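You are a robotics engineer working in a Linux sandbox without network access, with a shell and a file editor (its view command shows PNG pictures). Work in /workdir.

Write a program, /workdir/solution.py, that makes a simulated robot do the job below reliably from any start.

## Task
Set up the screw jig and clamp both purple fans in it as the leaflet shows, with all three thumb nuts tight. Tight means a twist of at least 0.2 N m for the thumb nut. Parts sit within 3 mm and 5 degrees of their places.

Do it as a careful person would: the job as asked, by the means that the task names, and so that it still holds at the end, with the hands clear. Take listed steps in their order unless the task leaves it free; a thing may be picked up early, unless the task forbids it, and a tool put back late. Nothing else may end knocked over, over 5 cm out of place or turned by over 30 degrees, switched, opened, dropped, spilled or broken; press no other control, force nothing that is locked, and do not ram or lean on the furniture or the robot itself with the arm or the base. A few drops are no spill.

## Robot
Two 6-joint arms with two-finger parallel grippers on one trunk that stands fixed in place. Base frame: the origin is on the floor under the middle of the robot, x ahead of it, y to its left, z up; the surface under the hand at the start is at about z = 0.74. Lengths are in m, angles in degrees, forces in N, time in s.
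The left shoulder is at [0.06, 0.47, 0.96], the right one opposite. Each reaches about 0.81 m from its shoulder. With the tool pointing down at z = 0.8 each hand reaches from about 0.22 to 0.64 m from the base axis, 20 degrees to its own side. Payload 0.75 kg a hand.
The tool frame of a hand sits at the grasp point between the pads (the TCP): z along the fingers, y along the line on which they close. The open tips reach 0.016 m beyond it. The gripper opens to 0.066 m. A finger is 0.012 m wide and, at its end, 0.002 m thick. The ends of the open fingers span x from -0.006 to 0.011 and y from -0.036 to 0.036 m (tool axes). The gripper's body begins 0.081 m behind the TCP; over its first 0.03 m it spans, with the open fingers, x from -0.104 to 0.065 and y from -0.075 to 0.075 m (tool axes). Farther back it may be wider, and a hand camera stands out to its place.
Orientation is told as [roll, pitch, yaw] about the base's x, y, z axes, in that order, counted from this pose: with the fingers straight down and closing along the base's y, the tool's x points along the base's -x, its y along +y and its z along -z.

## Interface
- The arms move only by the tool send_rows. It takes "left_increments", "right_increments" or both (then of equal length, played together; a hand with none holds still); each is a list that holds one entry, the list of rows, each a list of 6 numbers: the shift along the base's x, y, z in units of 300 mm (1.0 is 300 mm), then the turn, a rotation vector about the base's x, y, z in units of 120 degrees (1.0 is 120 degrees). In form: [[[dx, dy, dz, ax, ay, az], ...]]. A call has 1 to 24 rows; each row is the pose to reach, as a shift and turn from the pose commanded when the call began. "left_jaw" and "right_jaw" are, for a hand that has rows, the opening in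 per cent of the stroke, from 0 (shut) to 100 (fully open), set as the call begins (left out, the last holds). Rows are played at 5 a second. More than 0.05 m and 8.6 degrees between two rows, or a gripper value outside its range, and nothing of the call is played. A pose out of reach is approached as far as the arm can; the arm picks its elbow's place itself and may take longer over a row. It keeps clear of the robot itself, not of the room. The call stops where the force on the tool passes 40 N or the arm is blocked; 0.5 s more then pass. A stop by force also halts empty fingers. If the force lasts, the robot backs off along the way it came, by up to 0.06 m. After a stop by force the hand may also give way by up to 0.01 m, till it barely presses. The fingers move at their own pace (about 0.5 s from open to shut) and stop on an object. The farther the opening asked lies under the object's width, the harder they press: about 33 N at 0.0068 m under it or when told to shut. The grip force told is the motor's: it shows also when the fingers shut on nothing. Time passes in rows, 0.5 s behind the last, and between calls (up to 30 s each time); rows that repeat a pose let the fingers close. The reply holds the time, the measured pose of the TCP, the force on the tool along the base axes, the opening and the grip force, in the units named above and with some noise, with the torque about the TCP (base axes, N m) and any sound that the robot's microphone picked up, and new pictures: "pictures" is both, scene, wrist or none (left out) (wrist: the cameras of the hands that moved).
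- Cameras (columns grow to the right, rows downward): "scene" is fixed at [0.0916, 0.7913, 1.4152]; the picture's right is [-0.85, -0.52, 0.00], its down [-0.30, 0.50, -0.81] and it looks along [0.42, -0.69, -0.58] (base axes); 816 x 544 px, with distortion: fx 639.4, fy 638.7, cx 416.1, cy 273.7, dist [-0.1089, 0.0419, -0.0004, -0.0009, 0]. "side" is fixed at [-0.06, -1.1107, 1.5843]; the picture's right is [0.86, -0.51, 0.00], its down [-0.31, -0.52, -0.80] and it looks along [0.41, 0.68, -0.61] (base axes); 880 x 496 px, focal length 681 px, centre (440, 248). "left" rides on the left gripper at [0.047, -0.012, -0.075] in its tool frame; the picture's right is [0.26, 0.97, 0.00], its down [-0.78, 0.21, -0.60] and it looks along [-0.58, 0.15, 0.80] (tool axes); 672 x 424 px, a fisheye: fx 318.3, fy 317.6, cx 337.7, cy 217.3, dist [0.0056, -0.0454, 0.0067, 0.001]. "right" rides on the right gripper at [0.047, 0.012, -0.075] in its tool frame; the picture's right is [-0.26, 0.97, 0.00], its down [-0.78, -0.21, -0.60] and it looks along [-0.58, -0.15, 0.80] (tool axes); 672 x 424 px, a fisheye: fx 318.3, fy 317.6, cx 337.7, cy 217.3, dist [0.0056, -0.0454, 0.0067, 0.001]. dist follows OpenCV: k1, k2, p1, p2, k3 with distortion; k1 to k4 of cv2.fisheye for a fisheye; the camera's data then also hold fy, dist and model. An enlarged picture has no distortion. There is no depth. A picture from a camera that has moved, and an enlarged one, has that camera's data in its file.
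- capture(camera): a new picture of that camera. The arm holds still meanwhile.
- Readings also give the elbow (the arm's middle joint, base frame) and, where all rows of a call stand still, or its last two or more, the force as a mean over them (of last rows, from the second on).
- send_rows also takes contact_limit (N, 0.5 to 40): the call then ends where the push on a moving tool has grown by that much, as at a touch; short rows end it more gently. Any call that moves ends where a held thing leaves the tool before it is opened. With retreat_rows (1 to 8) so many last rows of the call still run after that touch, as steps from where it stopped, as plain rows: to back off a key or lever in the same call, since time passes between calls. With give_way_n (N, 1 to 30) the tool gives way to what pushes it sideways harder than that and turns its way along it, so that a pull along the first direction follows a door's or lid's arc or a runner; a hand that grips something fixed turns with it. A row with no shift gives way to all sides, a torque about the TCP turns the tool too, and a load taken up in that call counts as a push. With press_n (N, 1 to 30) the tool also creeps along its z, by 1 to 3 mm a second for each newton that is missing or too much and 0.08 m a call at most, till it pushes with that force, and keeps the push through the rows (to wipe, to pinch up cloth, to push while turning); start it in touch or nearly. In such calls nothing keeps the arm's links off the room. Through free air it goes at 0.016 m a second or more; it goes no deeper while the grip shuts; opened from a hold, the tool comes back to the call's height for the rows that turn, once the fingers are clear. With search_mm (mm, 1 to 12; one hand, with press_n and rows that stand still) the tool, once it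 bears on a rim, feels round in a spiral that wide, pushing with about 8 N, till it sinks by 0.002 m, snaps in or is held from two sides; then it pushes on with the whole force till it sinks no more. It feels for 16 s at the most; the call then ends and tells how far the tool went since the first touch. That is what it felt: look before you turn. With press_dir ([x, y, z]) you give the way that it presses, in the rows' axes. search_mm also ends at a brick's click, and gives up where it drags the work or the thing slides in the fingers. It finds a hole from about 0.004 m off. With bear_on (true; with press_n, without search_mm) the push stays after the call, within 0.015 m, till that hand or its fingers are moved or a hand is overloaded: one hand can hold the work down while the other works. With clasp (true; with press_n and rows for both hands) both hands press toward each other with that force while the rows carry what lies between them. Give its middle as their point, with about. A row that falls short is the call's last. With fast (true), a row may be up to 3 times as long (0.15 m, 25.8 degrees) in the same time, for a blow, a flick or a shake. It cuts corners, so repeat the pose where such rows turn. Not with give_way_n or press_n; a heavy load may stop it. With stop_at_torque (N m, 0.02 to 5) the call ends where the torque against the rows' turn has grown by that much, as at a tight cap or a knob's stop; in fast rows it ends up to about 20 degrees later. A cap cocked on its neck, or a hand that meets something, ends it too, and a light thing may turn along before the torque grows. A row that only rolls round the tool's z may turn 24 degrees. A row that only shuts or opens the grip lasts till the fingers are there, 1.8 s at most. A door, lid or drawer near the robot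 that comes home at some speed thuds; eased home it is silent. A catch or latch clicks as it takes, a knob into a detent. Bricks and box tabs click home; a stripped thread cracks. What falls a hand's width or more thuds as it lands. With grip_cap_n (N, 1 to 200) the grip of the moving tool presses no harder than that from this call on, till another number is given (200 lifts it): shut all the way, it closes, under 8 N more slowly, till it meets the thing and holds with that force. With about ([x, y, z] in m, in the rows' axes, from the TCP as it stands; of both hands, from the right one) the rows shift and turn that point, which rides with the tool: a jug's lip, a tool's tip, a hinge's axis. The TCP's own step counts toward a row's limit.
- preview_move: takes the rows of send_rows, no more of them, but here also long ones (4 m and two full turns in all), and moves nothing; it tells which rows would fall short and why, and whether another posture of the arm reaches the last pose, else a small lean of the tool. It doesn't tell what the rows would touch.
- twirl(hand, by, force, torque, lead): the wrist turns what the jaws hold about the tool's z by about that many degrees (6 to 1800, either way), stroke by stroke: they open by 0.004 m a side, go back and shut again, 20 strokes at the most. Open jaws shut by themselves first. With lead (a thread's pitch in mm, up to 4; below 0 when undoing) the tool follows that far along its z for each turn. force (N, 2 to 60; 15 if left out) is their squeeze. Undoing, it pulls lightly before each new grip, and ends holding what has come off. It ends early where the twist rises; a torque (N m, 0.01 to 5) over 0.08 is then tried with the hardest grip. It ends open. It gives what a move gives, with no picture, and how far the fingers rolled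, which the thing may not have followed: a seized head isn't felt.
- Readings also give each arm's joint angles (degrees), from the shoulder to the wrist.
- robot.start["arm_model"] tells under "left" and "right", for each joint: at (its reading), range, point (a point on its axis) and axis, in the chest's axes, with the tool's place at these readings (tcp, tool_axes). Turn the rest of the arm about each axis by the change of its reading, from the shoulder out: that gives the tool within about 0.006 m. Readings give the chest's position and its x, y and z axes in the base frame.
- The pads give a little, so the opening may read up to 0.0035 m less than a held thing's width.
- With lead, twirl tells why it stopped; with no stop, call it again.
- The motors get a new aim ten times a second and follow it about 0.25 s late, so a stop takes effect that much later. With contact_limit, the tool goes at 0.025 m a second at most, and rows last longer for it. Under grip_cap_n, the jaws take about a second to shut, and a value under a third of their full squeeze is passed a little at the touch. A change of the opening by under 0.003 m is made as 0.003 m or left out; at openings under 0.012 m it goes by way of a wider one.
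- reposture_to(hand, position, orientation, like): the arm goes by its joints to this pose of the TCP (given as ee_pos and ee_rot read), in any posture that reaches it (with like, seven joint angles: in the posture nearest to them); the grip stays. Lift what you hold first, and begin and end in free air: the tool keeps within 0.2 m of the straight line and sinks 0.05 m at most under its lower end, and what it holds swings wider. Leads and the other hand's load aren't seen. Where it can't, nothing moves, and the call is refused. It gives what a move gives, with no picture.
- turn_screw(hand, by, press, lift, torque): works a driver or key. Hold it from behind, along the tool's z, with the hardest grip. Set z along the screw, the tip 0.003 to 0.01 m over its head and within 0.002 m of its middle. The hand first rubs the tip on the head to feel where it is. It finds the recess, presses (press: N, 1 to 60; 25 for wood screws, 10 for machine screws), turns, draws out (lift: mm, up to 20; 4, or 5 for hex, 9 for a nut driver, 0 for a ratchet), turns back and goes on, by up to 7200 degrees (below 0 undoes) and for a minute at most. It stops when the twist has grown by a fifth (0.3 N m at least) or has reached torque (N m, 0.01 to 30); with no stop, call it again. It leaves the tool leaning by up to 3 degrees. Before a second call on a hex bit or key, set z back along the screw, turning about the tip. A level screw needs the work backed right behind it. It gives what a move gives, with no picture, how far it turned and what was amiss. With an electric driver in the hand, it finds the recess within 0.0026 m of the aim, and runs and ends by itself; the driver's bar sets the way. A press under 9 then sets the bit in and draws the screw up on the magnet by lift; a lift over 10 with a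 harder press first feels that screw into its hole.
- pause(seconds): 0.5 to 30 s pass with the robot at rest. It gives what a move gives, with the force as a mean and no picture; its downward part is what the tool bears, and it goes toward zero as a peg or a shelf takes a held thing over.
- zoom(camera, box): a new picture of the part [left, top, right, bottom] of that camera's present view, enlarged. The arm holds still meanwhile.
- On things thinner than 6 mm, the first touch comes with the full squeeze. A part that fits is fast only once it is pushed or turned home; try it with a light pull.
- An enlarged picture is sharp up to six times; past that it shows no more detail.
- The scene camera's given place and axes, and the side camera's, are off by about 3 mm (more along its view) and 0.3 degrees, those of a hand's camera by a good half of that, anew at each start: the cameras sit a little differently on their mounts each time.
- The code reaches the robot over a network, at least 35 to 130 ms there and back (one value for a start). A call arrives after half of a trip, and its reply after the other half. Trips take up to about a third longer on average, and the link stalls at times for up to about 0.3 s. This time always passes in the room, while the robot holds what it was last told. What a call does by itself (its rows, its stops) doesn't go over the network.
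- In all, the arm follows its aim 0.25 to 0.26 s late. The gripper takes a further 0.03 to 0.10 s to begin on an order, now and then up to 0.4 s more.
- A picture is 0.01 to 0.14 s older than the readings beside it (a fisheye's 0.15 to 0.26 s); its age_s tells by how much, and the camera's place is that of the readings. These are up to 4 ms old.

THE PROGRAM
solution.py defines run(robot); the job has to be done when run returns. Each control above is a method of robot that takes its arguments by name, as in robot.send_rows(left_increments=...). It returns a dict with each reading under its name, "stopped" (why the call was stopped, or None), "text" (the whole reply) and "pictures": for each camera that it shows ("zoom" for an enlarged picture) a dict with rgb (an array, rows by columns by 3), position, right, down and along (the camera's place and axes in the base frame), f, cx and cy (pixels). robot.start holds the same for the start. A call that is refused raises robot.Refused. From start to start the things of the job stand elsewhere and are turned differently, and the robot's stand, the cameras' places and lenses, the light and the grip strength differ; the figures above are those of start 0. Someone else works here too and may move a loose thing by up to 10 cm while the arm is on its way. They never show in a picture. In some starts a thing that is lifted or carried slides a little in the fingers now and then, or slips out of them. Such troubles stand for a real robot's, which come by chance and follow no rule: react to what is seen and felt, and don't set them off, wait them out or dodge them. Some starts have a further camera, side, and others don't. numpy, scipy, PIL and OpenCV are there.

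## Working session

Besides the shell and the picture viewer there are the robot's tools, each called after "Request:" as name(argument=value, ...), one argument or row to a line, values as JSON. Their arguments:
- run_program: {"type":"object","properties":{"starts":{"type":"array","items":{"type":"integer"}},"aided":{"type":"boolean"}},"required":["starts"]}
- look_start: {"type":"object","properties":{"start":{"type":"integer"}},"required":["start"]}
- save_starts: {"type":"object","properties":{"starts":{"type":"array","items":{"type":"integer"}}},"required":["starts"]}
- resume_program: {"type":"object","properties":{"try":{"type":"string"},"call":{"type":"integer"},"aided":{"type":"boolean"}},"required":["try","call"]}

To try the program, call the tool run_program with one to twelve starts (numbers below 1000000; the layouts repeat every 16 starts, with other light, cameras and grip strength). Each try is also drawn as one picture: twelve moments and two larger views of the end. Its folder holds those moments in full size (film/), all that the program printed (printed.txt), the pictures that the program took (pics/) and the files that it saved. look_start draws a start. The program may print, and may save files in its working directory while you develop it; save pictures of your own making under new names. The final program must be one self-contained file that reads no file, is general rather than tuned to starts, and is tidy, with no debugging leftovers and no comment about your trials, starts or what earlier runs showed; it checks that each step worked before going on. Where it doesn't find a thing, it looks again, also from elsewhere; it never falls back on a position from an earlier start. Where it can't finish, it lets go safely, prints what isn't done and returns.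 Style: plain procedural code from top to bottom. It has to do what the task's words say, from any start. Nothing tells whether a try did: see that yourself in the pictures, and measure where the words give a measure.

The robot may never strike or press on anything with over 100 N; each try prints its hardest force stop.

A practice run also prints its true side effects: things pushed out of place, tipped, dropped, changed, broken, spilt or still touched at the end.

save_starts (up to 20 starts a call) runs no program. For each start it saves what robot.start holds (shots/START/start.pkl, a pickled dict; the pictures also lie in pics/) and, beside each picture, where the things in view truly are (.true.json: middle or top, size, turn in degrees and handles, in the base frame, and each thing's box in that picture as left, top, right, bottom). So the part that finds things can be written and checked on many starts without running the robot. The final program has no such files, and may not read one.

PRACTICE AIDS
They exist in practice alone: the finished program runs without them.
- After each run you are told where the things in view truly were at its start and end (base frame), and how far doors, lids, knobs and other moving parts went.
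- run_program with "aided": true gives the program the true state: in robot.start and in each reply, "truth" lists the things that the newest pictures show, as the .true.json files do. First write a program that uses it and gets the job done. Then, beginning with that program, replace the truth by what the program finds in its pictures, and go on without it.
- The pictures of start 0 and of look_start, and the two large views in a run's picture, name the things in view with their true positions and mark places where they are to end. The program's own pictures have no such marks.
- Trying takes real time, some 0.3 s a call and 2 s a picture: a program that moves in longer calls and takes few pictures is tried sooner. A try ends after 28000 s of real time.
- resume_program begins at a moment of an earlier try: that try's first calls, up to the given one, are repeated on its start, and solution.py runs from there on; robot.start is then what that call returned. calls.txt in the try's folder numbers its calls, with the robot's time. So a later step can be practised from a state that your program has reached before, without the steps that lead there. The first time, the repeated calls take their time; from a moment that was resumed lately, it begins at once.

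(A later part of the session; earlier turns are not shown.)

```bash
cd /workdir
cat > solution.py <<'EOF'
import numpy as np, pickle, time, os
from scipy.spatial.transform import Rotation as Rot
R0=np.diag([-1.,1,-1])
LOG=[]
def rd(r,h):
    return np.array(r[h+'_ee_pos']), Rot.from_euler('xyz',r[h+'_ee_rot'],degrees=True).as_matrix()@R0
def run(robot):
    print(os.getcwd(), os.cpu_count())
    cmd={h:[rd(robot.start,h)[0],R0.copy()] for h in ('left','right')}
    def log(tag,r):
        d={k:v for k,v in r.items() if k!='pictures'}
        d['pics']={c:{a:b for a,b in p.items()} for c,p in r.get('pictures',{}).items()}
        d['tag']=tag; d['cmd']={h:[c.copy() for c in cmd[h]] for h in cmd}
        LOG.append(d)
    def move(h,p,R,tag='',pics=None,hold=0,step=0.04,**kw):
        p=np.array(p,float)
        dp=p-cmd[h][0]; dr=Rot.from_matrix(R@cmd[h][1].T).as_rotvec(degrees=True)
        n=int(max(1,np.ceil(np.linalg.norm(dp)/step),np.ceil(np.linalg.norm(dr)/8)))
        rows=[list(dp*(i+1)/n/0.3)+list(dr*(i+1)/n/120) for i in range(n)]
        rows+= [rows[-1]]*hold
        if pics: kw['pictures']=pics
        t=time.time()
        r=robot.send_rows(**{h+'_increments':[rows]},**kw)
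        cmd[h]=[p,R]
        log(tag,r)
        q,Q=rd(r,h)
        print(tag,h,'cmd',np.round(p,4),'err mm',np.round((q-p)*1000,1),'deg',np.round(Rot.from_matrix(Q@R.T).as_rotvec(degrees=True),1),'F',r[h+'_ft_force'],r['stopped'],r['clock'],round(time.time()-t,2))
        return r
    def ori(yaw,tilt): return Rot.from_euler('yz',[-tilt,yaw],degrees=True).as_matrix()@R0
    move('right',[0.25,-0.55,1.05],ori(0,0),'away')
    r=move('left',[0.42,0.05,0.92],ori(-45,0),'a',pics='wrist'); print(r['text'])
    base=np.array([0.42,0.05,0.92])
    for ax in range(3):
        e=np.eye(3)[ax]
        for s in [1,2,3,4,5,6,5,4,3,2,1,0,-1,-2,0]:
            move('left',base+e*s*0.001,ori(-45,0),f'step{ax}_{s}')
    r=robot.pause(seconds=3); print(r['text'])
    for p,yaw,tilt in [([0.42,0.05,0.88],-45,0),([0.50,0.08,0.88],-45,20),([0.52,0.0,0.88],-45,35),([0.45,0.10,0.88],0,0),([0.45,0.10,0.88],-90,0),([0.45,0.10,0.95],-135,0),([0.45,0.12,0.95],45,0),([0.40,0.05,1.0],0,0),([0.40,0.0,1.0],-45,0),([0.5,0.1,0.95],-45,0)]:
        move('left',p,ori(yaw,tilt),'view',pics='wrist',hold=2)
    print(robot.preview_move(left_increments=[[[1,-0.3,0,0,0,0]]])['text'])
    move('left',[0.25,0.55,1.05],ori(0,0),'away',pics='both')
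    for cam,boxes in (('scene',[[335,220,565,373],[340,255,476,345],[400,280,536,370],[430,220,566,310],[380,222,516,312],[410,170,546,260],[500,160,636,250],[500,250,636,340],[270,305,406,395],[225,360,361,450],[365,350,501,440]]),
                      ('side',[[310,160,500,267],[315,180,461,262],[370,160,516,242],[400,215,576,314],[400,300,576,399],[300,110,446,192]])):
        for b in boxes:
            log('zoom_'+cam,robot.zoom(camera=cam,box=b))
    pickle.dump(LOG,open('log.pkl','wb'))
EOF
```

```text
(no output)
```

Request:
run_program(
  starts=[0],
  aided=true,
)

```text
start 0: the program crashed; ended at 60 s after 55 calls; force stops 0; side effects: none; picture: runs/003_start0/film.png
truly, at the start (base frame, m): jig plate middle [0.495, 0.0, 0.781], turned -90.0 degrees; locating pin middle [0.548, 0.468, 0.76], turned 149.0 degrees; guide bush middle [0.34, 0.17, 0.75], turned 151.0 degrees; locating pin middle [0.314, 0.029, 0.76], turned -155.0 degrees; guide bush middle [0.425, 0.279, 0.75], turned 39.0 degrees; locating pin middle [0.593, 0.438, 0.76], turned 56.0 degrees; guide bush middle [0.302, 0.292, 0.75], turned 91.0 degrees; locating pin middle [0.342, 0.08, 0.76], turned -16.0 degrees; guide bush middle [0.422, 0.181, 0.75], turned -6.0 degrees; handle saddle middle [0.311, -0.113, 0.749], turned 21.0 degrees; purple hand fan middle [0.56, 0.241, 0.761], turned -91.0 degrees; spacer sleeve middle [0.39, -0.437, 0.756], turned -13.0 degrees; handle saddle middle [0.347, -0.495, 0.749], turned 120.0 degrees; purple hand fan middle [0.55, 0.36, 0.761], turned -90.0 degrees; spacer sleeve middle [0.546, -0.443, 0.756], turned 153.0 degrees; tail stop middle [0.449, -0.306, 0.75], turned -5.0 degrees
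truly, at the end (base frame, m): jig plate middle [0.495, 0.0, 0.781], turned -90.0 degrees; locating pin middle [0.548, 0.468, 0.76], turned 149.0 degrees; guide bush middle [0.34, 0.17, 0.75], turned 151.0 degrees; locating pin middle [0.314, 0.029, 0.76], turned -155.0 degrees; guide bush middle [0.425, 0.279, 0.75], turned 39.0 degrees; locating pin middle [0.593, 0.438, 0.76], turned 56.0 degrees; guide bush middle [0.302, 0.292, 0.75], turned 91.0 degrees; locating pin middle [0.342, 0.08, 0.76], turned -16.0 degrees; guide bush middle [0.422, 0.181, 0.75], turned -6.0 degrees; handle saddle middle [0.311, -0.113, 0.749], turned 21.0 degrees; purple hand fan middle [0.56, 0.241, 0.761], turned -91.0 degrees; spacer sleeve middle [0.39, -0.437, 0.756], turned -13.0 degrees; handle saddle middle [0.347, -0.495, 0.749], turned 120.0 degrees; purple hand fan middle [0.55, 0.36, 0.761], turned -90.0 degrees; spacer sleeve middle [0.546, -0.443, 0.756], turned 153.0 degrees; tail stop middle [0.449, -0.306, 0.75], turned -5.0 degrees
 err mm [-2.2  3.  -7.3] deg [ 0.9  1.4 -0.2] F [3.1, -2.8, -0.1] None 41.1 0.68
step2_-2 left cmd [0.42  0.05  0.918] err mm [-1.9  2.7 -6.3] deg [ 0.8  1.3 -0.2] F [4.4, -4.8, 1.0] None 41.9 1.39
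step2_0 left cmd [0.42 0.05 0.92] err mm [-2.   2.7 -8.4] deg [ 0.8  1.3 -0.2] F [3.9, -5.3, 0.7] None 42.8 0.68
clock: 46.4
left_ee_pos: [0.4179, 0.053, 0.9113]
left_ee_rot: [-0.4, 1.5, -45.2]
left_ft_force: [4.1, -4.0, 1.8]
left_mean force: [3.81, -4.52, 0.86]
left_wrist_torque: [0.06, 0.04, 0.01]
left_grip_width: 0.066
left_gripper_force: 0.1
left_joint angles: [49.1, 45.3, 0.0, 48.0, 0.6, 88.2, 3.9]
left_elbow: [0.2269, 0.2769, 1.129]
right_ee_pos: [0.2497, -0.5542, 1.0518]
right_ee_rot: [0.4, 0.2, -0.1]
right_ft_force: [-0.3, 0.7, -0.1]
right_mean force: [0.17, -0.03, 0.03]
right_wrist_torque: [-0.03, 0.05, -0.04]
right_grip_width: 0.066
right_gripper_force: 0.1
right_joint angles: [-24.2, -28.6, 0.0, 118.7, 0.3, 90.3, -24.1]
right_elbow: [-0.023, -0.4329, 1.2521]
chest position: [-0.0, -0.0001, 0.96]
chest axes: [[1.0, 0.0, 0.0], [0.0, 1.0, 0.0], [0.0, 0.0, 1.0]]
view left cmd [0.42 0.05 0.88] err mm [-2.4  4.3 -1.3] deg [ 0.1  0.8 -0.1] F [2.5, -2.9, 2.1] None 47.8 3.37
view left cmd [0.5  0.08 0.88] err mm [ -4.8   4.5 -21.4] deg [ 1.7  2.4 -0.2] F [6.8, -6.5, -1.8] None 49.5 2.59
view left cmd [0.52 0.   0.88] err mm [-3.7  6.  -1.4] deg [ 0.5  1.5 -0.6] F [-5.6, 5.7, -0.5] None 51.2 2.58
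view left cmd [0.45 0.1  0.88] err mm [ -4.6   1.7 -21.1] deg [ 1.9  1.9 -0.3] F [1.8, -1.2, -3.8] None 53.8 3.36
view left cmd [0.45 0.1  0.88] err mm [ -4.9   3.7 -16.8] deg [1.6 2.6 0.1] F [1.4, -1.7, -2.5] None 57.3 4.59
view left cmd [0.45 0.1  0.95] err mm [ -1.4   2.6 -19.5] deg [2.3 3.  0.1] F [-0.8, 0.7, -3.6] None 59.6 3.56
Traceback (most recent call last):
  File "solution.py", line 39, in run
    move('left',p,ori(yaw,tilt),'view',pics='wrist',hold=2)
    ~~~~^^^^^^^^^^^^^^^^^^^^^^^^^^^^^^^^^^^^^^^^^^^^^^^^^^^
  File "solution.py", line 23, in move
    r=robot.send_rows(**{h+'_increments':[rows]},**kw)
Refused: the rows must be a list of 1 to 24 entries
```

```bash
cd /workdir; cat runs/003*/printed.txt | cut -c1-200
```

```text
/workdir/runs/003_start0 2
away right cmd [ 0.25 -0.55  1.05] err mm [ 1.  -2.6  2.7] deg [0.4 0.3 0.2] F [1.6, -0.6, 2.5] None 2.3 1.82
a left cmd [0.42 0.05 0.92] err mm [-2.4  0.1  2.8] deg [0.3 0.7 0.1] F [-6.4, 7.0, -1.6] None 4.1 3.08
clock: 4.1
left_ee_pos: [0.4176, 0.0501, 0.9228]
left_ee_rot: [-0.3, 0.7, -44.9]
left_ft_force: [-6.4, 7.0, -1.6]
left_wrist_torque: [-0.09, -0.07, 0.01]
left_grip_width: 0.066
left_gripper_force: 0.0
left_joint angles: [49.4, 44.8, 0.0, 46.8, 0.4, 89.1, 4.5]
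left_elbow: [0.225, 0.2768, 1.1312]
right_ee_pos: [0.2502, -0.5541, 1.0523]
right_ee_rot: [0.4, 0.3, 0.0]
right_ft_force: [1.1, 0.2, 1.6]
right_wrist_torque: [0.05, 0.09, -0.02]
right_grip_width: 0.066
right_gripper_force: 0.1
right_joint angles: [-24.1, -28.4, 0.0, 118.5, 0.2, 90.4, -24.1]
right_elbow: [-0.023, -0.4329, 1.2521]
left joints allow a turn about the tool's z of: [180.0, -170.0]
chest position: [-0.0, -0.0001, 0.96]
chest axes: [[1.0, 0.0, 0.0], [0.0, 1.0, 0.0], [0.0, 0.0, 1.0]]
step0_1 left cmd [0.421 0.05  0.92 ] err mm [-1.7 -0.2  1.7] deg [ 0.1  0.6 -0.1] F [-4.1, 4.6, -0.1] None 5.2 0.78
step0_2 left cmd [0.422 0.05  0.92 ] err mm [-2.2  0.3  1.6] deg [ 0.1  0.6 -0.1] F [-6.9, 5.2, -1.9] None 6.0 1.38
step0_3 left cmd [0.423 0.05  0.92 ] err mm [-2.6 -0.2  2.3] deg [ 0.1  0.6 -0.1] F [-7.9, 8.6, -1.7] None 6.9 0.68
step0_4 left cmd [0.424 0.05  0.92 ] err mm [-2.2  0.7  1.9] deg [ 0.1  0.6 -0.1] F [-5.1, 5.4, -0.2] None 7.7 0.7
step0_5 left cmd [0.425 0.05  0.92 ] err mm [-2.9  0.8  1.9] deg [ 0.1  0.6 -0.1] F [-4.4, 4.2, -1.2] None 8.6 0.68
step0_6 left cmd [0.426 0.05  0.92 ] err mm [-2.6  0.6  1.7] deg [ 0.   0.7 -0.1] F [-8.0, 8.3, -1.7] None 9.4 0.66
step0_5 left cmd [0.425 0.05  0.92 ] err mm [-1.5  0.7  1.6] deg [ 0.   0.7 -0.1] F [1.8, -2.3, 1.0] None 10.3 0.68
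step0_4 left cmd [0.424 0.05  0.92 ] err mm [-0.6  0.8  1.3] deg [ 0.   0.7 -0.1] F [1.9, -1.2, 1.8] None 11.1 1.4
step0_3 left cmd [0.423 0.05  0.92 ] err mm [-0.3  1.6 -0.6] deg [ 0.3  0.8 -0.1] F [4.1, -3.1, 2.2] None 12.0 0.66
step0_2 left cmd [0.422 0.05  0.92 ] err mm [-0.3  2.7 -4.9] deg [ 0.6  1.1 -0.1] F [4.2, -4.4, 1.6] None 12.8 0.67
step0_1 left cmd [0.421 0.05  0.92 ] err mm [-0.1  2.6 -6.7] deg [ 0.6  1.2 -0.2] F [4.1, -5.4, 1.9] None 13.7 0.7
step0_0 left cmd [0.42 0.05 0.92] err mm [ 0.1  2.8 -7.8] deg [ 0.8  1.3 -0.2] F [4.5, -4.8, 1.0] None 14.5 0.69
step0_-1 left cmd [0.419 0.05  0.92 ] err mm [ 0.   3.  -9.9] deg [ 0.9  1.5 -0.2] F [5.2, -6.3, 1.6] None 15.4 0.67
step0_-2 left cmd [0.418 0.05  0.92 ] err mm [-0.3  1.9 -9.8] deg [ 0.9  1.5 -0.2] F [3.8, -5.0, 0.5] None 16.2 1.48
step0_0 left cmd [0.42 0.05 0.92] err mm [-2.3  1.9 -9.8] deg [ 0.9  1.5 -0.2] F [0.9, -1.2, -1.5] None 17.1 0.68
step1_1 left cmd [0.42  0.051 0.92 ] err mm [ -2.6   1.2 -10.2] deg [ 1.   1.6 -0.2] F [6.2, -6.8, 0.1] None 17.9 0.79
step1_2 left cmd [0.42  0.052 0.92 ] err mm [ -2.6   0.5 -10.6] deg [ 1.   1.6 -0.1] F [5.5, -6.3, 0.8] None 18.8 0.68
step1_3 left cmd [0.42  0.053 0.92 ] err mm [ -3.3   1.1 -14.1] deg [ 1.3  1.8 -0.1] F [6.4, -8.0, 1.5] None 19.6 0.72
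step1_4 left cmd [0.42  0.054 0.92 ] err mm [ -3.4   0.4 -14.5] deg [ 1.3  1.8 -0.1] F [5.6, -7.4, 0.3] None 20.5 0.7
step1_5 left cmd [0.42  0.055 0.92 ] err mm [ -3.1   1.  -16.9] deg [ 1.5  1.9 -0.1] F [7.6, -8.4, 0.0] None 21.4 1.48
step1_6 left cmd [0.42  0.056 0.92 ] err mm [ -3.3   1.8 -20. ] deg [ 1.8  2.2 -0.1] F [7.2, -10.0, 0.6] None 22.2 0.68
step1_5 left cmd [0.42  0.055 0.92 ] err mm [ -3.3   2.9 -19.9] deg [ 1.8  2.2 -0.1] F [7.3, -8.4, 0.2] None 23.1 0.68
step1_4 left cmd [0.42  0.054 0.92 ] err mm [ -2.5   3.2 -17.4] deg [ 1.5  2.  -0.1] F [-0.9, 1.2, -1.8] None 23.9 0.68
step1_3 left cmd [0.42  0.053 0.92 ] err mm [ -2.3   4.  -16.6] deg [ 1.4  2.  -0.1] F [-2.4, 0.7, -2.6] None 24.8 0.74
step1_2 left cmd [0.42  0.052 0.92 ] err mm [ -2.2   4.7 -15.8] deg [ 1.3  1.9 -0.1] F [-1.5, 2.6, -2.3] None 25.6 0.78
step1_1 left cmd [0.42  0.051 0.92 ] err mm [ -2.1   5.2 -15.2] deg [ 1.3  1.8 -0.1] F [-2.3, 2.2, -2.1] None 26.5 1.61
step1_0 left cmd [0.42 0.05 0.92] err mm [ -1.3   4.5 -11.5] deg [ 1.   1.6 -0.2] F [-3.8, 3.1, -2.7] None 27.3 0.66
step1_-1 left cmd [0.42  0.049 0.92 ] err mm [-0.9  4.7 -9.1] deg [ 0.8  1.3 -0.2] F [-3.9, 4.9, -3.0] None 28.2 0.72
step1_-2 left cmd [0.42  0.048 0.92 ] err mm [-0.8  4.1 -5.6] deg [ 0.6  1.1 -0.2] F [-5.2, 7.0, -1.2] None 29.0 0.73
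step1_0 left cmd [0.42 0.05 0.92] err mm [-1.3  2.6 -7.4] deg [ 0.7  1.3 -0.2] F [4.6, -5.9, 2.0] None 29.9 0.73
step2_1 left cmd [0.42  0.05  0.921] err mm [-1.3  2.7 -8.5] deg [ 0.8  1.3 -0.2] F [3.3, -4.4, 0.3] None 30.7 0.72
step2_2 left cmd [0.42  0.05  0.922] err mm [-1.9  3.1 -9.4] deg [ 0.9  1.4 -0.2] F [-3.8, 4.2, -2.3] None 31.6 1.48
step2_3 left cmd [0.42  0.05  0.923] err mm [ -2.    3.2 -10.1] deg [ 0.9  1.5 -0.2] F [-2.1, 2.9, -2.2] None 32.5 0.65
step2_4 left cmd [0.42  0.05  0.924] err mm [ -2.4   3.8 -10.9] deg [ 1.   1.6 -0.2] F [-1.5, 2.6, -1.8] None 33.4 0.71
step2_5 left cmd [0.42  0.05  0.925] err mm [ -2.3   3.7 -11.7] deg [ 1.   1.6 -0.2] F [-3.4, 2.4, -2.8] None 34.3 0.7
step2_6 left cmd [0.42  0.05  0.926] err mm [ -2.7   3.9 -12.3] deg [ 1.1  1.7 -0.2] F [-3.5, 4.2, -2.2] None 35.1 0.68
step2_5 left cmd [0.42  0.05  0.925] err mm [-2.5  3.6 -9.5] deg [ 1.   1.6 -0.2] F [-2.5, 3.4, -1.9] None 36.0 0.71
step2_4 left cmd [0.42  0.05  0.924] err mm [-2.4  3.5 -8.2] deg [ 1.   1.6 -0.2] F [-2.5, 3.4, -0.7] None 36.8 1.54
step2_3 left cmd [0.42  0.05  0.923] err mm [-2.3  3.4 -7. ] deg [ 0.9  1.5 -0.2] F [-1.2, 1.3, -0.5] None 37.7 0.69
step2_2 left cmd [0.42  0.05  0.922] err mm [-1.8  3.  -7.4] deg [ 0.8  1.3 -0.2] F [4.4, -5.4, 1.3] None 38.5 0.64
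step2_1 left cmd [0.42  0.05  0.921] err mm [-1.8  3.1 -6.6] deg [ 0.8  1.3 -0.2] F [5.3, -5.1, 0.4] None 39.4 0.64
step2_0 left cmd [0.42 0.05 0.92] err mm [-2.2  3.  -8.2] deg [ 0.9  1.4 -0.2] F [4.4, -6.3, 1.4] None 40.2 0.73
step2_-1 left cmd [0.42  0.05  0.919] err mm [-2.2  3.  -7.3] deg [ 0.9  1.4 -0.2] F [3.1, -2.8, -0.1] None 41.1 0.68
step2_-2 left cmd [0.42  0.05  0.918] err mm [-1.9  2.7 -6.3] deg [ 0.8  1.3 -0.2] F [4.4, -4.8, 1.0] None 41.9 1.39
step2_0 left cmd [0.42 0.05 0.92] err mm [-2.   2.7 -8.4] deg [ 0.8  1.3 -0.2] F [3.9, -5.3, 0.7] None 42.8 0.68
clock: 46.4
left_ee_pos: [0.4179, 0.053, 0.9113]
left_ee_rot: [-0.4, 1.5, -45.2]
left_ft_force: [4.1, -4.0, 1.8]
left_mean force: [3.81, -4.52, 0.86]
left_wrist_torque: [0.06, 0.04, 0.01]
left_grip_width: 0.066
left_gripper_force: 0.1
left_joint angles: [49.1, 45.3, 0.0, 48.0, 0.6, 88.2, 3.9]
left_elbow: [0.2269, 0.2769, 1.129]
right_ee_pos: [0.2497, -0.5542, 1.0518]
right_ee_rot: [0.4, 0.2, -0.1]
right_ft_force: [-0.3, 0.7, -0.1]
right_mean force: [0.17, -0.03, 0.03]
right_wrist_torque: [-0.03, 0.05, -0.04]
right_grip_width: 0.066
right_gripper_force: 0.1
right_joint angles: [-24.2, -28.6, 0.0, 118.7, 0.3, 90.3, -24.1]
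right_elbow: [-0.023, -0.4329, 1.2521]
chest position: [-0.0, -0.0001, 0.96]
chest axes: [[1.0, 0.0, 0.0], [0.0, 1.0, 0.0], [0.0, 0.0, 1.0]]
view left cmd [0.42 0.05 0.88] err mm [-2.4  4.3 -1.3] deg [ 0.1  0.8 -0.1] F [2.5, -2.9, 2.1] None 47.8 3.37
view left cmd [0.5  0.08 0.88] err mm [ -4.8   4.5 -21.4] deg [ 1.7  2.4 -0.2] F [6.8, -6.5, -1.8] None 49.5 2.59
view left cmd [0.52 0.   0.88] err mm [-3.7  6.  -1.4] deg [ 0.5  1.5 -0.6] F [-5.6, 5.7, -0.5] None 51.2 2.58
view left cmd [0.45 0.1  0.88] err mm [ -4.6   1.7 -21.1] deg [ 1.9  1.9 -0.3] F [1.8, -1.2, -3.8] None 53.8 3.36
view left cmd [0.45 0.1  0.88] err mm [ -4.9   3.7 -16.8] deg [1.6 2.6 0.1] F [1.4, -1.7, -2.5] None 57.3 4.59
view left cmd [0.45 0.1  0.95] err mm [ -1.4   2.6 -19.5] deg [2.3 3.  0.1] F [-0.8, 0.7, -3.6] None 59.6 3.56
Traceback (most recent call last):
  File "solution.py", line 39, in run
    move('left',p,ori(yaw,tilt),'view',pics='wrist',hold=2)
    ~~~~^^^^^^^^^^^^^^^^^^^^^^^^^^^^^^^^^^^^^^^^^^^^^^^^^^^
  File "solution.py", line 23, in move
    r=robot.send_rows(**{h+'_increments':[rows]},**kw)
Refused: the rows must be a list of 1 to 24 entries
```

```bash
cd /workdir; mkdir -p dev; cat > dev/kin.py <<'EOF'
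import numpy as np
from scipy.spatial.transform import Rotation as Rot
R0=np.diag([-1.,1,-1])
SH={'left':np.array([0.06,0.47,0.96]),'right':np.array([0.06,-0.47,0.96])}
def rx(a): c,s=np.cos(a),np.sin(a); return np.array([[1,0,0],[0,c,-s],[0,s,c]])
def ry(a): c,s=np.cos(a),np.sin(a); return np.array([[c,0,s],[0,1,0],[-s,0,c]])
def rz(a): c,s=np.cos(a),np.sin(a); return np.array([[c,-s,0],[s,c,0],[0,0,1]])
TOOL=np.array([[0,0,1.],[0,1,0],[-1,0,0]])   # tool axes in last link frame
L3=0.2
def fk(h,q,full=False):
    """q: waist (about +z), shoulder, elbow(viperx), roll, pitch, roll  [rad]"""
    R=rz(q[0]); P=[SH[h],SH[h]]; A=[np.array([0,0,1.]),R[:,1]]
    R=R@ry(q[1]); p=SH[h]+R@[0.06,0,0.3]; P.append(p); A.append(R[:,1])
    R=R@ry(q[2]); p=p+R@[0.3,0,0]; P.append(p); A.append(R[:,0])
    R=R@rx(q[3]); P.append(p); A.append(R[:,1])
    R=R@ry(q[4]); P.append(p); A.append(R[:,0])
    R=R@rx(q[5]); t=p+R@[L3,0,0]
    if full: return t,R@TOOL,np.array(P),np.array(A)
    return t,R@TOOL
LU=np.hypot(0.06,0.3); AU=np.arctan2(0.06,0.3)
def ik(h,p,R):
    w=p-R[:,2]*L3-SH[h]; r=np.hypot(w[0],w[1]); d=np.hypot(r,w[2])
    c=(d*d-LU*LU-0.09)/(2*LU*0.3)
    if c>1: return None
    b=np.arccos(c); q0=np.arctan2(w[1],w[0])
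    q1=np.arctan2(r,w[2])-np.arctan2(0.3*np.sin(b),LU+0.3*np.cos(b))-AU
    q2=b+AU-np.pi/2
    M=(rz(q0)@ry(q1+q2)).T@R@TOOL.T
    q4=np.arccos(np.clip(M[0,0],-1,1)); q3=np.arctan2(M[1,0],-M[2,0]); q5=np.arctan2(M[0,1],M[0,2])
    return np.array([q0,q1,q2,q3,q4,q5])
def q_of(h,a):
    a=np.radians(a); s=-1 if h=='left' else 1
    return np.array([s*a[0],a[1],a[3]-np.pi/2,s*a[4],a[5],s*a[6]])
def rd(r,h):
    return np.array(r[h+'_ee_pos']), Rot.from_euler('xyz',r[h+'_ee_rot'],degrees=True).as_matrix()@R0
def ori(yaw,tilt): return Rot.from_euler('yz',[-tilt,yaw],degrees=True).as_matrix()@R0
def jac(h,q):
    t,R,P,A=fk(h,q,True)
    return np.vstack([np.cross(A,t-P).T,A.T])
EOF
cat > dev/t1.py <<'EOF'
import sys; sys.path.insert(0,'dev')
from kin import *
import pickle
for i in range(4):
    s=pickle.load(open(f'shots/{i}/start.pkl','rb'))
    for h in ('left','right'):
        m=s['arm_model'][h]
        q=q_of(h,m['at']); t,R=fk(h,q); p,Q=rd(s,h)
        print(h,np.round((t-p)*1000,1),np.round(Rot.from_matrix(R@Q.T).as_rotvec(degrees=True),2),np.round(np.degrees(ik(h,p,Q)-q),2))
EOF
python3 dev/t1.py
```

```text
left [ 0.2 -0.4 -0.5] [-0.04  0.09 -0.04] [-0.04 -0.09  0.04  0.09  0.04 -0.07]
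right [ 0.5  0.3 -0.3] [0.04 0.06 0.03] [ 0.05 -0.12  0.09 -0.07  0.01  0.07]
left [ 0.2 -0.2 -0.3] [ 0.01 -0.   -0.  ] [ 0.01 -0.07  0.05 -0.01  0.02  0.01]
right [ 0.4  0.5 -0.1] [-0.04  0.02  0.08] [-0.02 -0.16  0.18  0.01 -0.06  0.07]
left [-0.  -0.4 -0.4] [ 0.02  0.03 -0.08] [ 0.02 -0.1   0.08  0.02 -0.01 -0.05]
right [ 0.3  0.2 -0.2] [-0.04  0.08  0.07] [ 0.01 -0.13  0.13 -0.02 -0.09  0.08]
left [ 0.1 -0.2 -0.3] [ 0.03  0.07 -0.05] [-0.02 -0.08  0.05  0.05 -0.03 -0.07]
right [ 0.3  0.5 -0.3] [-0.05  0.04  0.04] [-0.02 -0.15  0.14  0.   -0.05  0.03]
```

```bash
cd /workdir; sed -i 's/\[0.06,0,0.3\]/[0.05955,0,0.3]/; s/hypot(0.06,0.3)/hypot(0.05955,0.3)/; s/arctan2(0.06,0.3)/arctan2(0.05955,0.3)/' dev/kin.py; python3 dev/t1.py | head -4
cat > dev/base.py <<'EOF'
import pickle, time
LOG=[]
cmd={}
RB=[None]
def log(tag,r):
    d={k:v for k,v in r.items() if k!='pictures'}
    d['pics']={c:{a:b for a,b in p.items()} for c,p in r.get('pictures',{}).items()}
    d['tag']=tag; d['cmd']={h:[c.copy() for c in cmd[h]] for h in cmd}
    LOG.append(d)
def move(h,p,R,tag='',pics=None,hold=0,step=0.04,**kw):
    robot=RB[0]
    p=np.array(p,float)
    dp=p-cmd[h][0]; dr=Rot.from_matrix(R@cmd[h][1].T).as_rotvec(degrees=True)
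    n=int(max(1,np.ceil(np.linalg.norm(dp)/step),np.ceil(np.linalg.norm(dr)/8)))
    if n+hold>24:
        move(h,cmd[h][0]+dp/2,Rot.from_rotvec(dr/2,degrees=True).as_matrix()@cmd[h][1],'via')
        return move(h,p,R,tag,pics,hold,step,**kw)
    rows=[list(dp*(i+1)/n/0.3)+list(dr*(i+1)/n/120) for i in range(n)]
    rows+= [rows[-1]]*hold
    if pics: kw['pictures']=pics
    r=robot.send_rows(**{h+'_increments':[rows]},**kw)
    cmd[h]=[p,R]
    log((tag,h),r)
    if r['stopped']: print('STOP',tag,r['text'])
    return r
def run(robot):
    RB[0]=robot
    for h in ('left','right'): cmd[h]=[rd(robot.start,h)[0],R0.copy()]
    log(('start',''),robot.start)
    t=time.time()
    try: job(robot)
    finally:
        pickle.dump(LOG,open('log.pkl','wb')); print('real',t,time.time()-t)
EOF
cat > dev/e2.py <<'EOF'
def job(robot):
    rng=np.random.default_rng(1)
    for h,s in (('left',1),('right',-1)):
        o='right' if h=='left' else 'left'
        move(o,[0.25,-s*0.55,1.05],ori(0,0),'away')
        for p,yaw,tilt in [([0.42,0.05,0.90],-45,0),([0.50,0.08,0.88],-45,20),([0.52,0.0,0.89],-45,35),([0.56,0.03,0.90],-42,45),([0.45,0.10,0.90],0,0),([0.45,0.10,0.90],-90,0),([0.45,0.10,0.95],-135,0),([0.40,0.05,1.0],-45,0),([0.45,0.12,0.95],45,0),([0.40,0.05,1.0],0,0),([0.35,0.15,0.92],-45,0),([0.3,0.2,0.9],-45,15),([0.52,0.22,0.95],-80,0),([0.48,0.05,0.9],-10,25),([0.48,0.05,0.9],-80,25)]:
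            p=np.array(p)*[1,s,1]
            q=ik(h,p,ori(s*yaw,tilt))
            if q is None: print('unreach',p); continue
            move(h,p,ori(s*yaw,tilt),'view',pics='wrist',hold=2)
            if tilt in (0,35) and yaw==-45:
                for k in range(8):
                    dq=np.radians(rng.uniform(-1,1,6)*[1,1.2,1.5,2,2,2])
                    move(h,*fk(h,q+dq),'jig',hold=1,pics='wrist' if k in (2,5) else None)
        move(h,[0.25,s*0.55,1.05],ori(0,0),'away')
    log(('cap',''),robot.capture(camera='scene'))
    for cam,boxes in (('scene',[[335,220,565,373],[340,255,476,345],[400,280,536,370],[430,220,566,310],[380,222,516,312],[410,170,546,260],[500,160,636,250],[500,250,636,340],[270,305,406,395],[225,360,361,450],[365,350,501,440]]),
                      ('side',[[310,160,500,267],[315,180,461,262],[370,160,516,242],[400,215,576,314],[400,300,576,399],[300,110,446,192]])):
        for b in boxes:
            log(('zoom',cam),robot.zoom(camera=cam,box=b))
EOF
cat dev/kin.py dev/base.py dev/e2.py > solution.py
```

```text
left [-0.   0.  -0.3] [-0.04  0.09 -0.04] [-0.04  0.   -0.07  0.09  0.06 -0.07]
right [ 0.1  0.  -0.2] [0.04 0.06 0.03] [ 0.05 -0.03 -0.01 -0.07  0.02  0.07]
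left [-0.1  0.1 -0.2] [ 0.01 -0.   -0.  ] [ 0.01  0.02 -0.06 -0.01  0.04  0.01]
right [ 0.1  0.2 -0.1] [-0.04  0.02  0.08] [-0.02 -0.07  0.07  0.01 -0.04  0.07]
```

Request:
run_program(
  starts=[0,16],
  aided=true,
)

```text
start 0: the program ran to its end; ended at 157 s after 116 calls; force stops 0; side effects: none; picture: runs/004_start0/film.png
truly, at the start (base frame, m): jig plate middle [0.495, 0.0, 0.781], turned -90.0 degrees; locating pin middle [0.548, 0.468, 0.76], turned 149.0 degrees; guide bush middle [0.34, 0.17, 0.75], turned 151.0 degrees; locating pin middle [0.314, 0.029, 0.76], turned -155.0 degrees; guide bush middle [0.425, 0.279, 0.75], turned 39.0 degrees; locating pin middle [0.593, 0.438, 0.76], turned 56.0 degrees; guide bush middle [0.302, 0.292, 0.75], turned 91.0 degrees; locating pin middle [0.342, 0.08, 0.76], turned -16.0 degrees; guide bush middle [0.422, 0.181, 0.75], turned -6.0 degrees; handle saddle middle [0.311, -0.113, 0.749], turned 21.0 degrees; purple hand fan middle [0.56, 0.241, 0.761], turned -91.0 degrees; spacer sleeve middle [0.39, -0.437, 0.756], turned -13.0 degrees; handle saddle middle [0.347, -0.495, 0.749], turned 120.0 degrees; purple hand fan middle [0.55, 0.36, 0.761], turned -90.0 degrees; spacer sleeve middle [0.546, -0.443, 0.756], turned 153.0 degrees; tail stop middle [0.449, -0.306, 0.75], turned -5.0 degrees
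truly, at the end (base frame, m): jig plate middle [0.495, 0.0, 0.781], turned -90.0 degrees; locating pin middle [0.548, 0.468, 0.76], turned 149.0 degrees; guide bush middle [0.34, 0.17, 0.75], turned 151.0 degrees; locating pin middle [0.314, 0.029, 0.76], turned -155.0 degrees; guide bush middle [0.425, 0.279, 0.75], turned 39.0 degrees; locating pin middle [0.593, 0.438, 0.76], turned 56.0 degrees; guide bush middle [0.302, 0.292, 0.75], turned 91.0 degrees; locating pin middle [0.342, 0.08, 0.76], turned -16.0 degrees; guide bush middle [0.422, 0.181, 0.75], turned -6.0 degrees; handle saddle middle [0.311, -0.113, 0.749], turned 21.0 degrees; purple hand fan middle [0.56, 0.241, 0.761], turned -91.0 degrees; spacer sleeve middle [0.39, -0.437, 0.756], turned -13.0 degrees; handle saddle middle [0.347, -0.495, 0.749], turned 120.0 degrees; purple hand fan middle [0.55, 0.36, 0.761], turned -90.0 degrees; spacer sleeve middle [0.546, -0.443, 0.756], turned 153.0 degrees; tail stop middle [0.449, -0.306, 0.75], turned -5.0 degrees
real 1798315822.4465437 207.10183453559875

start 16: the program ran to its end; ended at 149 s after 116 calls; force stops 0; side effects: none; picture: runs/004_start16/film.png
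truly, at the start (base frame, m): jig plate middle [0.495, 0.0, 0.781], turned -90.0 degrees; locating pin middle [0.548, 0.468, 0.76], turned 149.0 degrees; guide bush middle [0.34, 0.17, 0.75], turned 151.0 degrees; locating pin middle [0.314, 0.029, 0.76], turned -155.0 degrees; guide bush middle [0.425, 0.279, 0.75], turned 39.0 degrees; locating pin middle [0.593, 0.438, 0.76], turned 56.0 degrees; guide bush middle [0.302, 0.292, 0.75], turned 91.0 degrees; locating pin middle [0.342, 0.08, 0.76], turned -16.0 degrees; guide bush middle [0.422, 0.181, 0.75], turned -6.0 degrees; handle saddle middle [0.311, -0.113, 0.749], turned 21.0 degrees; purple hand fan middle [0.56, 0.241, 0.761], turned -91.0 degrees; spacer sleeve middle [0.39, -0.437, 0.756], turned -13.0 degrees; handle saddle middle [0.347, -0.495, 0.749], turned 120.0 degrees; purple hand fan middle [0.55, 0.36, 0.761], turned -90.0 degrees; spacer sleeve middle [0.546, -0.443, 0.756], turned 153.0 degrees; tail stop middle [0.449, -0.306, 0.75], turned -5.0 degrees
truly, at the end (base frame, m): jig plate middle [0.495, 0.0, 0.781], turned -90.0 degrees; locating pin middle [0.548, 0.468, 0.76], turned 149.0 degrees; guide bush middle [0.34, 0.17, 0.75], turned 151.0 degrees; locating pin middle [0.314, 0.029, 0.76], turned -155.0 degrees; guide bush middle [0.425, 0.279, 0.75], turned 39.0 degrees; locating pin middle [0.593, 0.438, 0.76], turned 56.0 degrees; guide bush middle [0.302, 0.292, 0.75], turned 91.0 degrees; locating pin middle [0.342, 0.08, 0.76], turned -16.0 degrees; guide bush middle [0.422, 0.181, 0.75], turned -6.0 degrees; handle saddle middle [0.311, -0.113, 0.749], turned 21.0 degrees; purple hand fan middle [0.56, 0.241, 0.761], turned -91.0 degrees; spacer sleeve middle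 [0.39, -0.437, 0.756], turned -13.0 degrees; handle saddle middle [0.347, -0.495, 0.749], turned 120.0 degrees; purple hand fan middle [0.55, 0.36, 0.761], turned -90.0 degrees; spacer sleeve middle [0.546, -0.443, 0.756], turned 153.0 degrees; tail stop middle [0.449, -0.306, 0.75], turned -5.0 degrees
real 1798315822.5716045 203.4075174331665
```

```bash
cd /workdir; ls runs; tail -n 5 runs/00[45]*/printed.txt | cut -c1-200
```

```text
002_start0
003_start0
004_start0
004_start16
==> runs/004_start0/printed.txt <==
real 1798315822.4465437 207.10183453559875

==> runs/004_start16/printed.txt <==
real 1798315822.5716045 203.4075174331665
```

```bash
cd /workdir; cat > dev/util.py <<'EOF'
import pickle, numpy as np, cv2
from PIL import Image
def load(run): return pickle.load(open(f'/workdir/runs/{run}/log.pkl','rb'))
def sheet(ims,name,cols=2,scale=1):
    h=max(i.shape[0] for i in ims); w=max(i.shape[1] for i in ims)
    rows=(len(ims)+cols-1)//cols
    W=np.zeros((rows*h,cols*w,3),np.uint8)
    for k,i in enumerate(ims):
        W[k//cols*h:k//cols*h+i.shape[0],k%cols*w:k%cols*w+i.shape[1]]=i
    if scale!=1: W=cv2.resize(W,None,fx=scale,fy=scale,interpolation=cv2.INTER_AREA if scale<1 else cv2.INTER_CUBIC)
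    Image.fromarray(W).save(f'/workdir/v/{name}.png')
EOF
python3 -c "
import sys; sys.path.insert(0,'dev')
from util import *
L=load('004_start0')
z=[d['pics']['zoom']['rgb'] for d in L if d['tag'][0]=='zoom']
sheet(z[1:5],'a'); sheet(z[5:11],'b'); sheet(z[11:17],'c')
w=[d['pics']['left']['rgb'] for d in L if d['tag']==('view','left')]
sheet(w[:6],'d')
"
```

```text
(no output)
```

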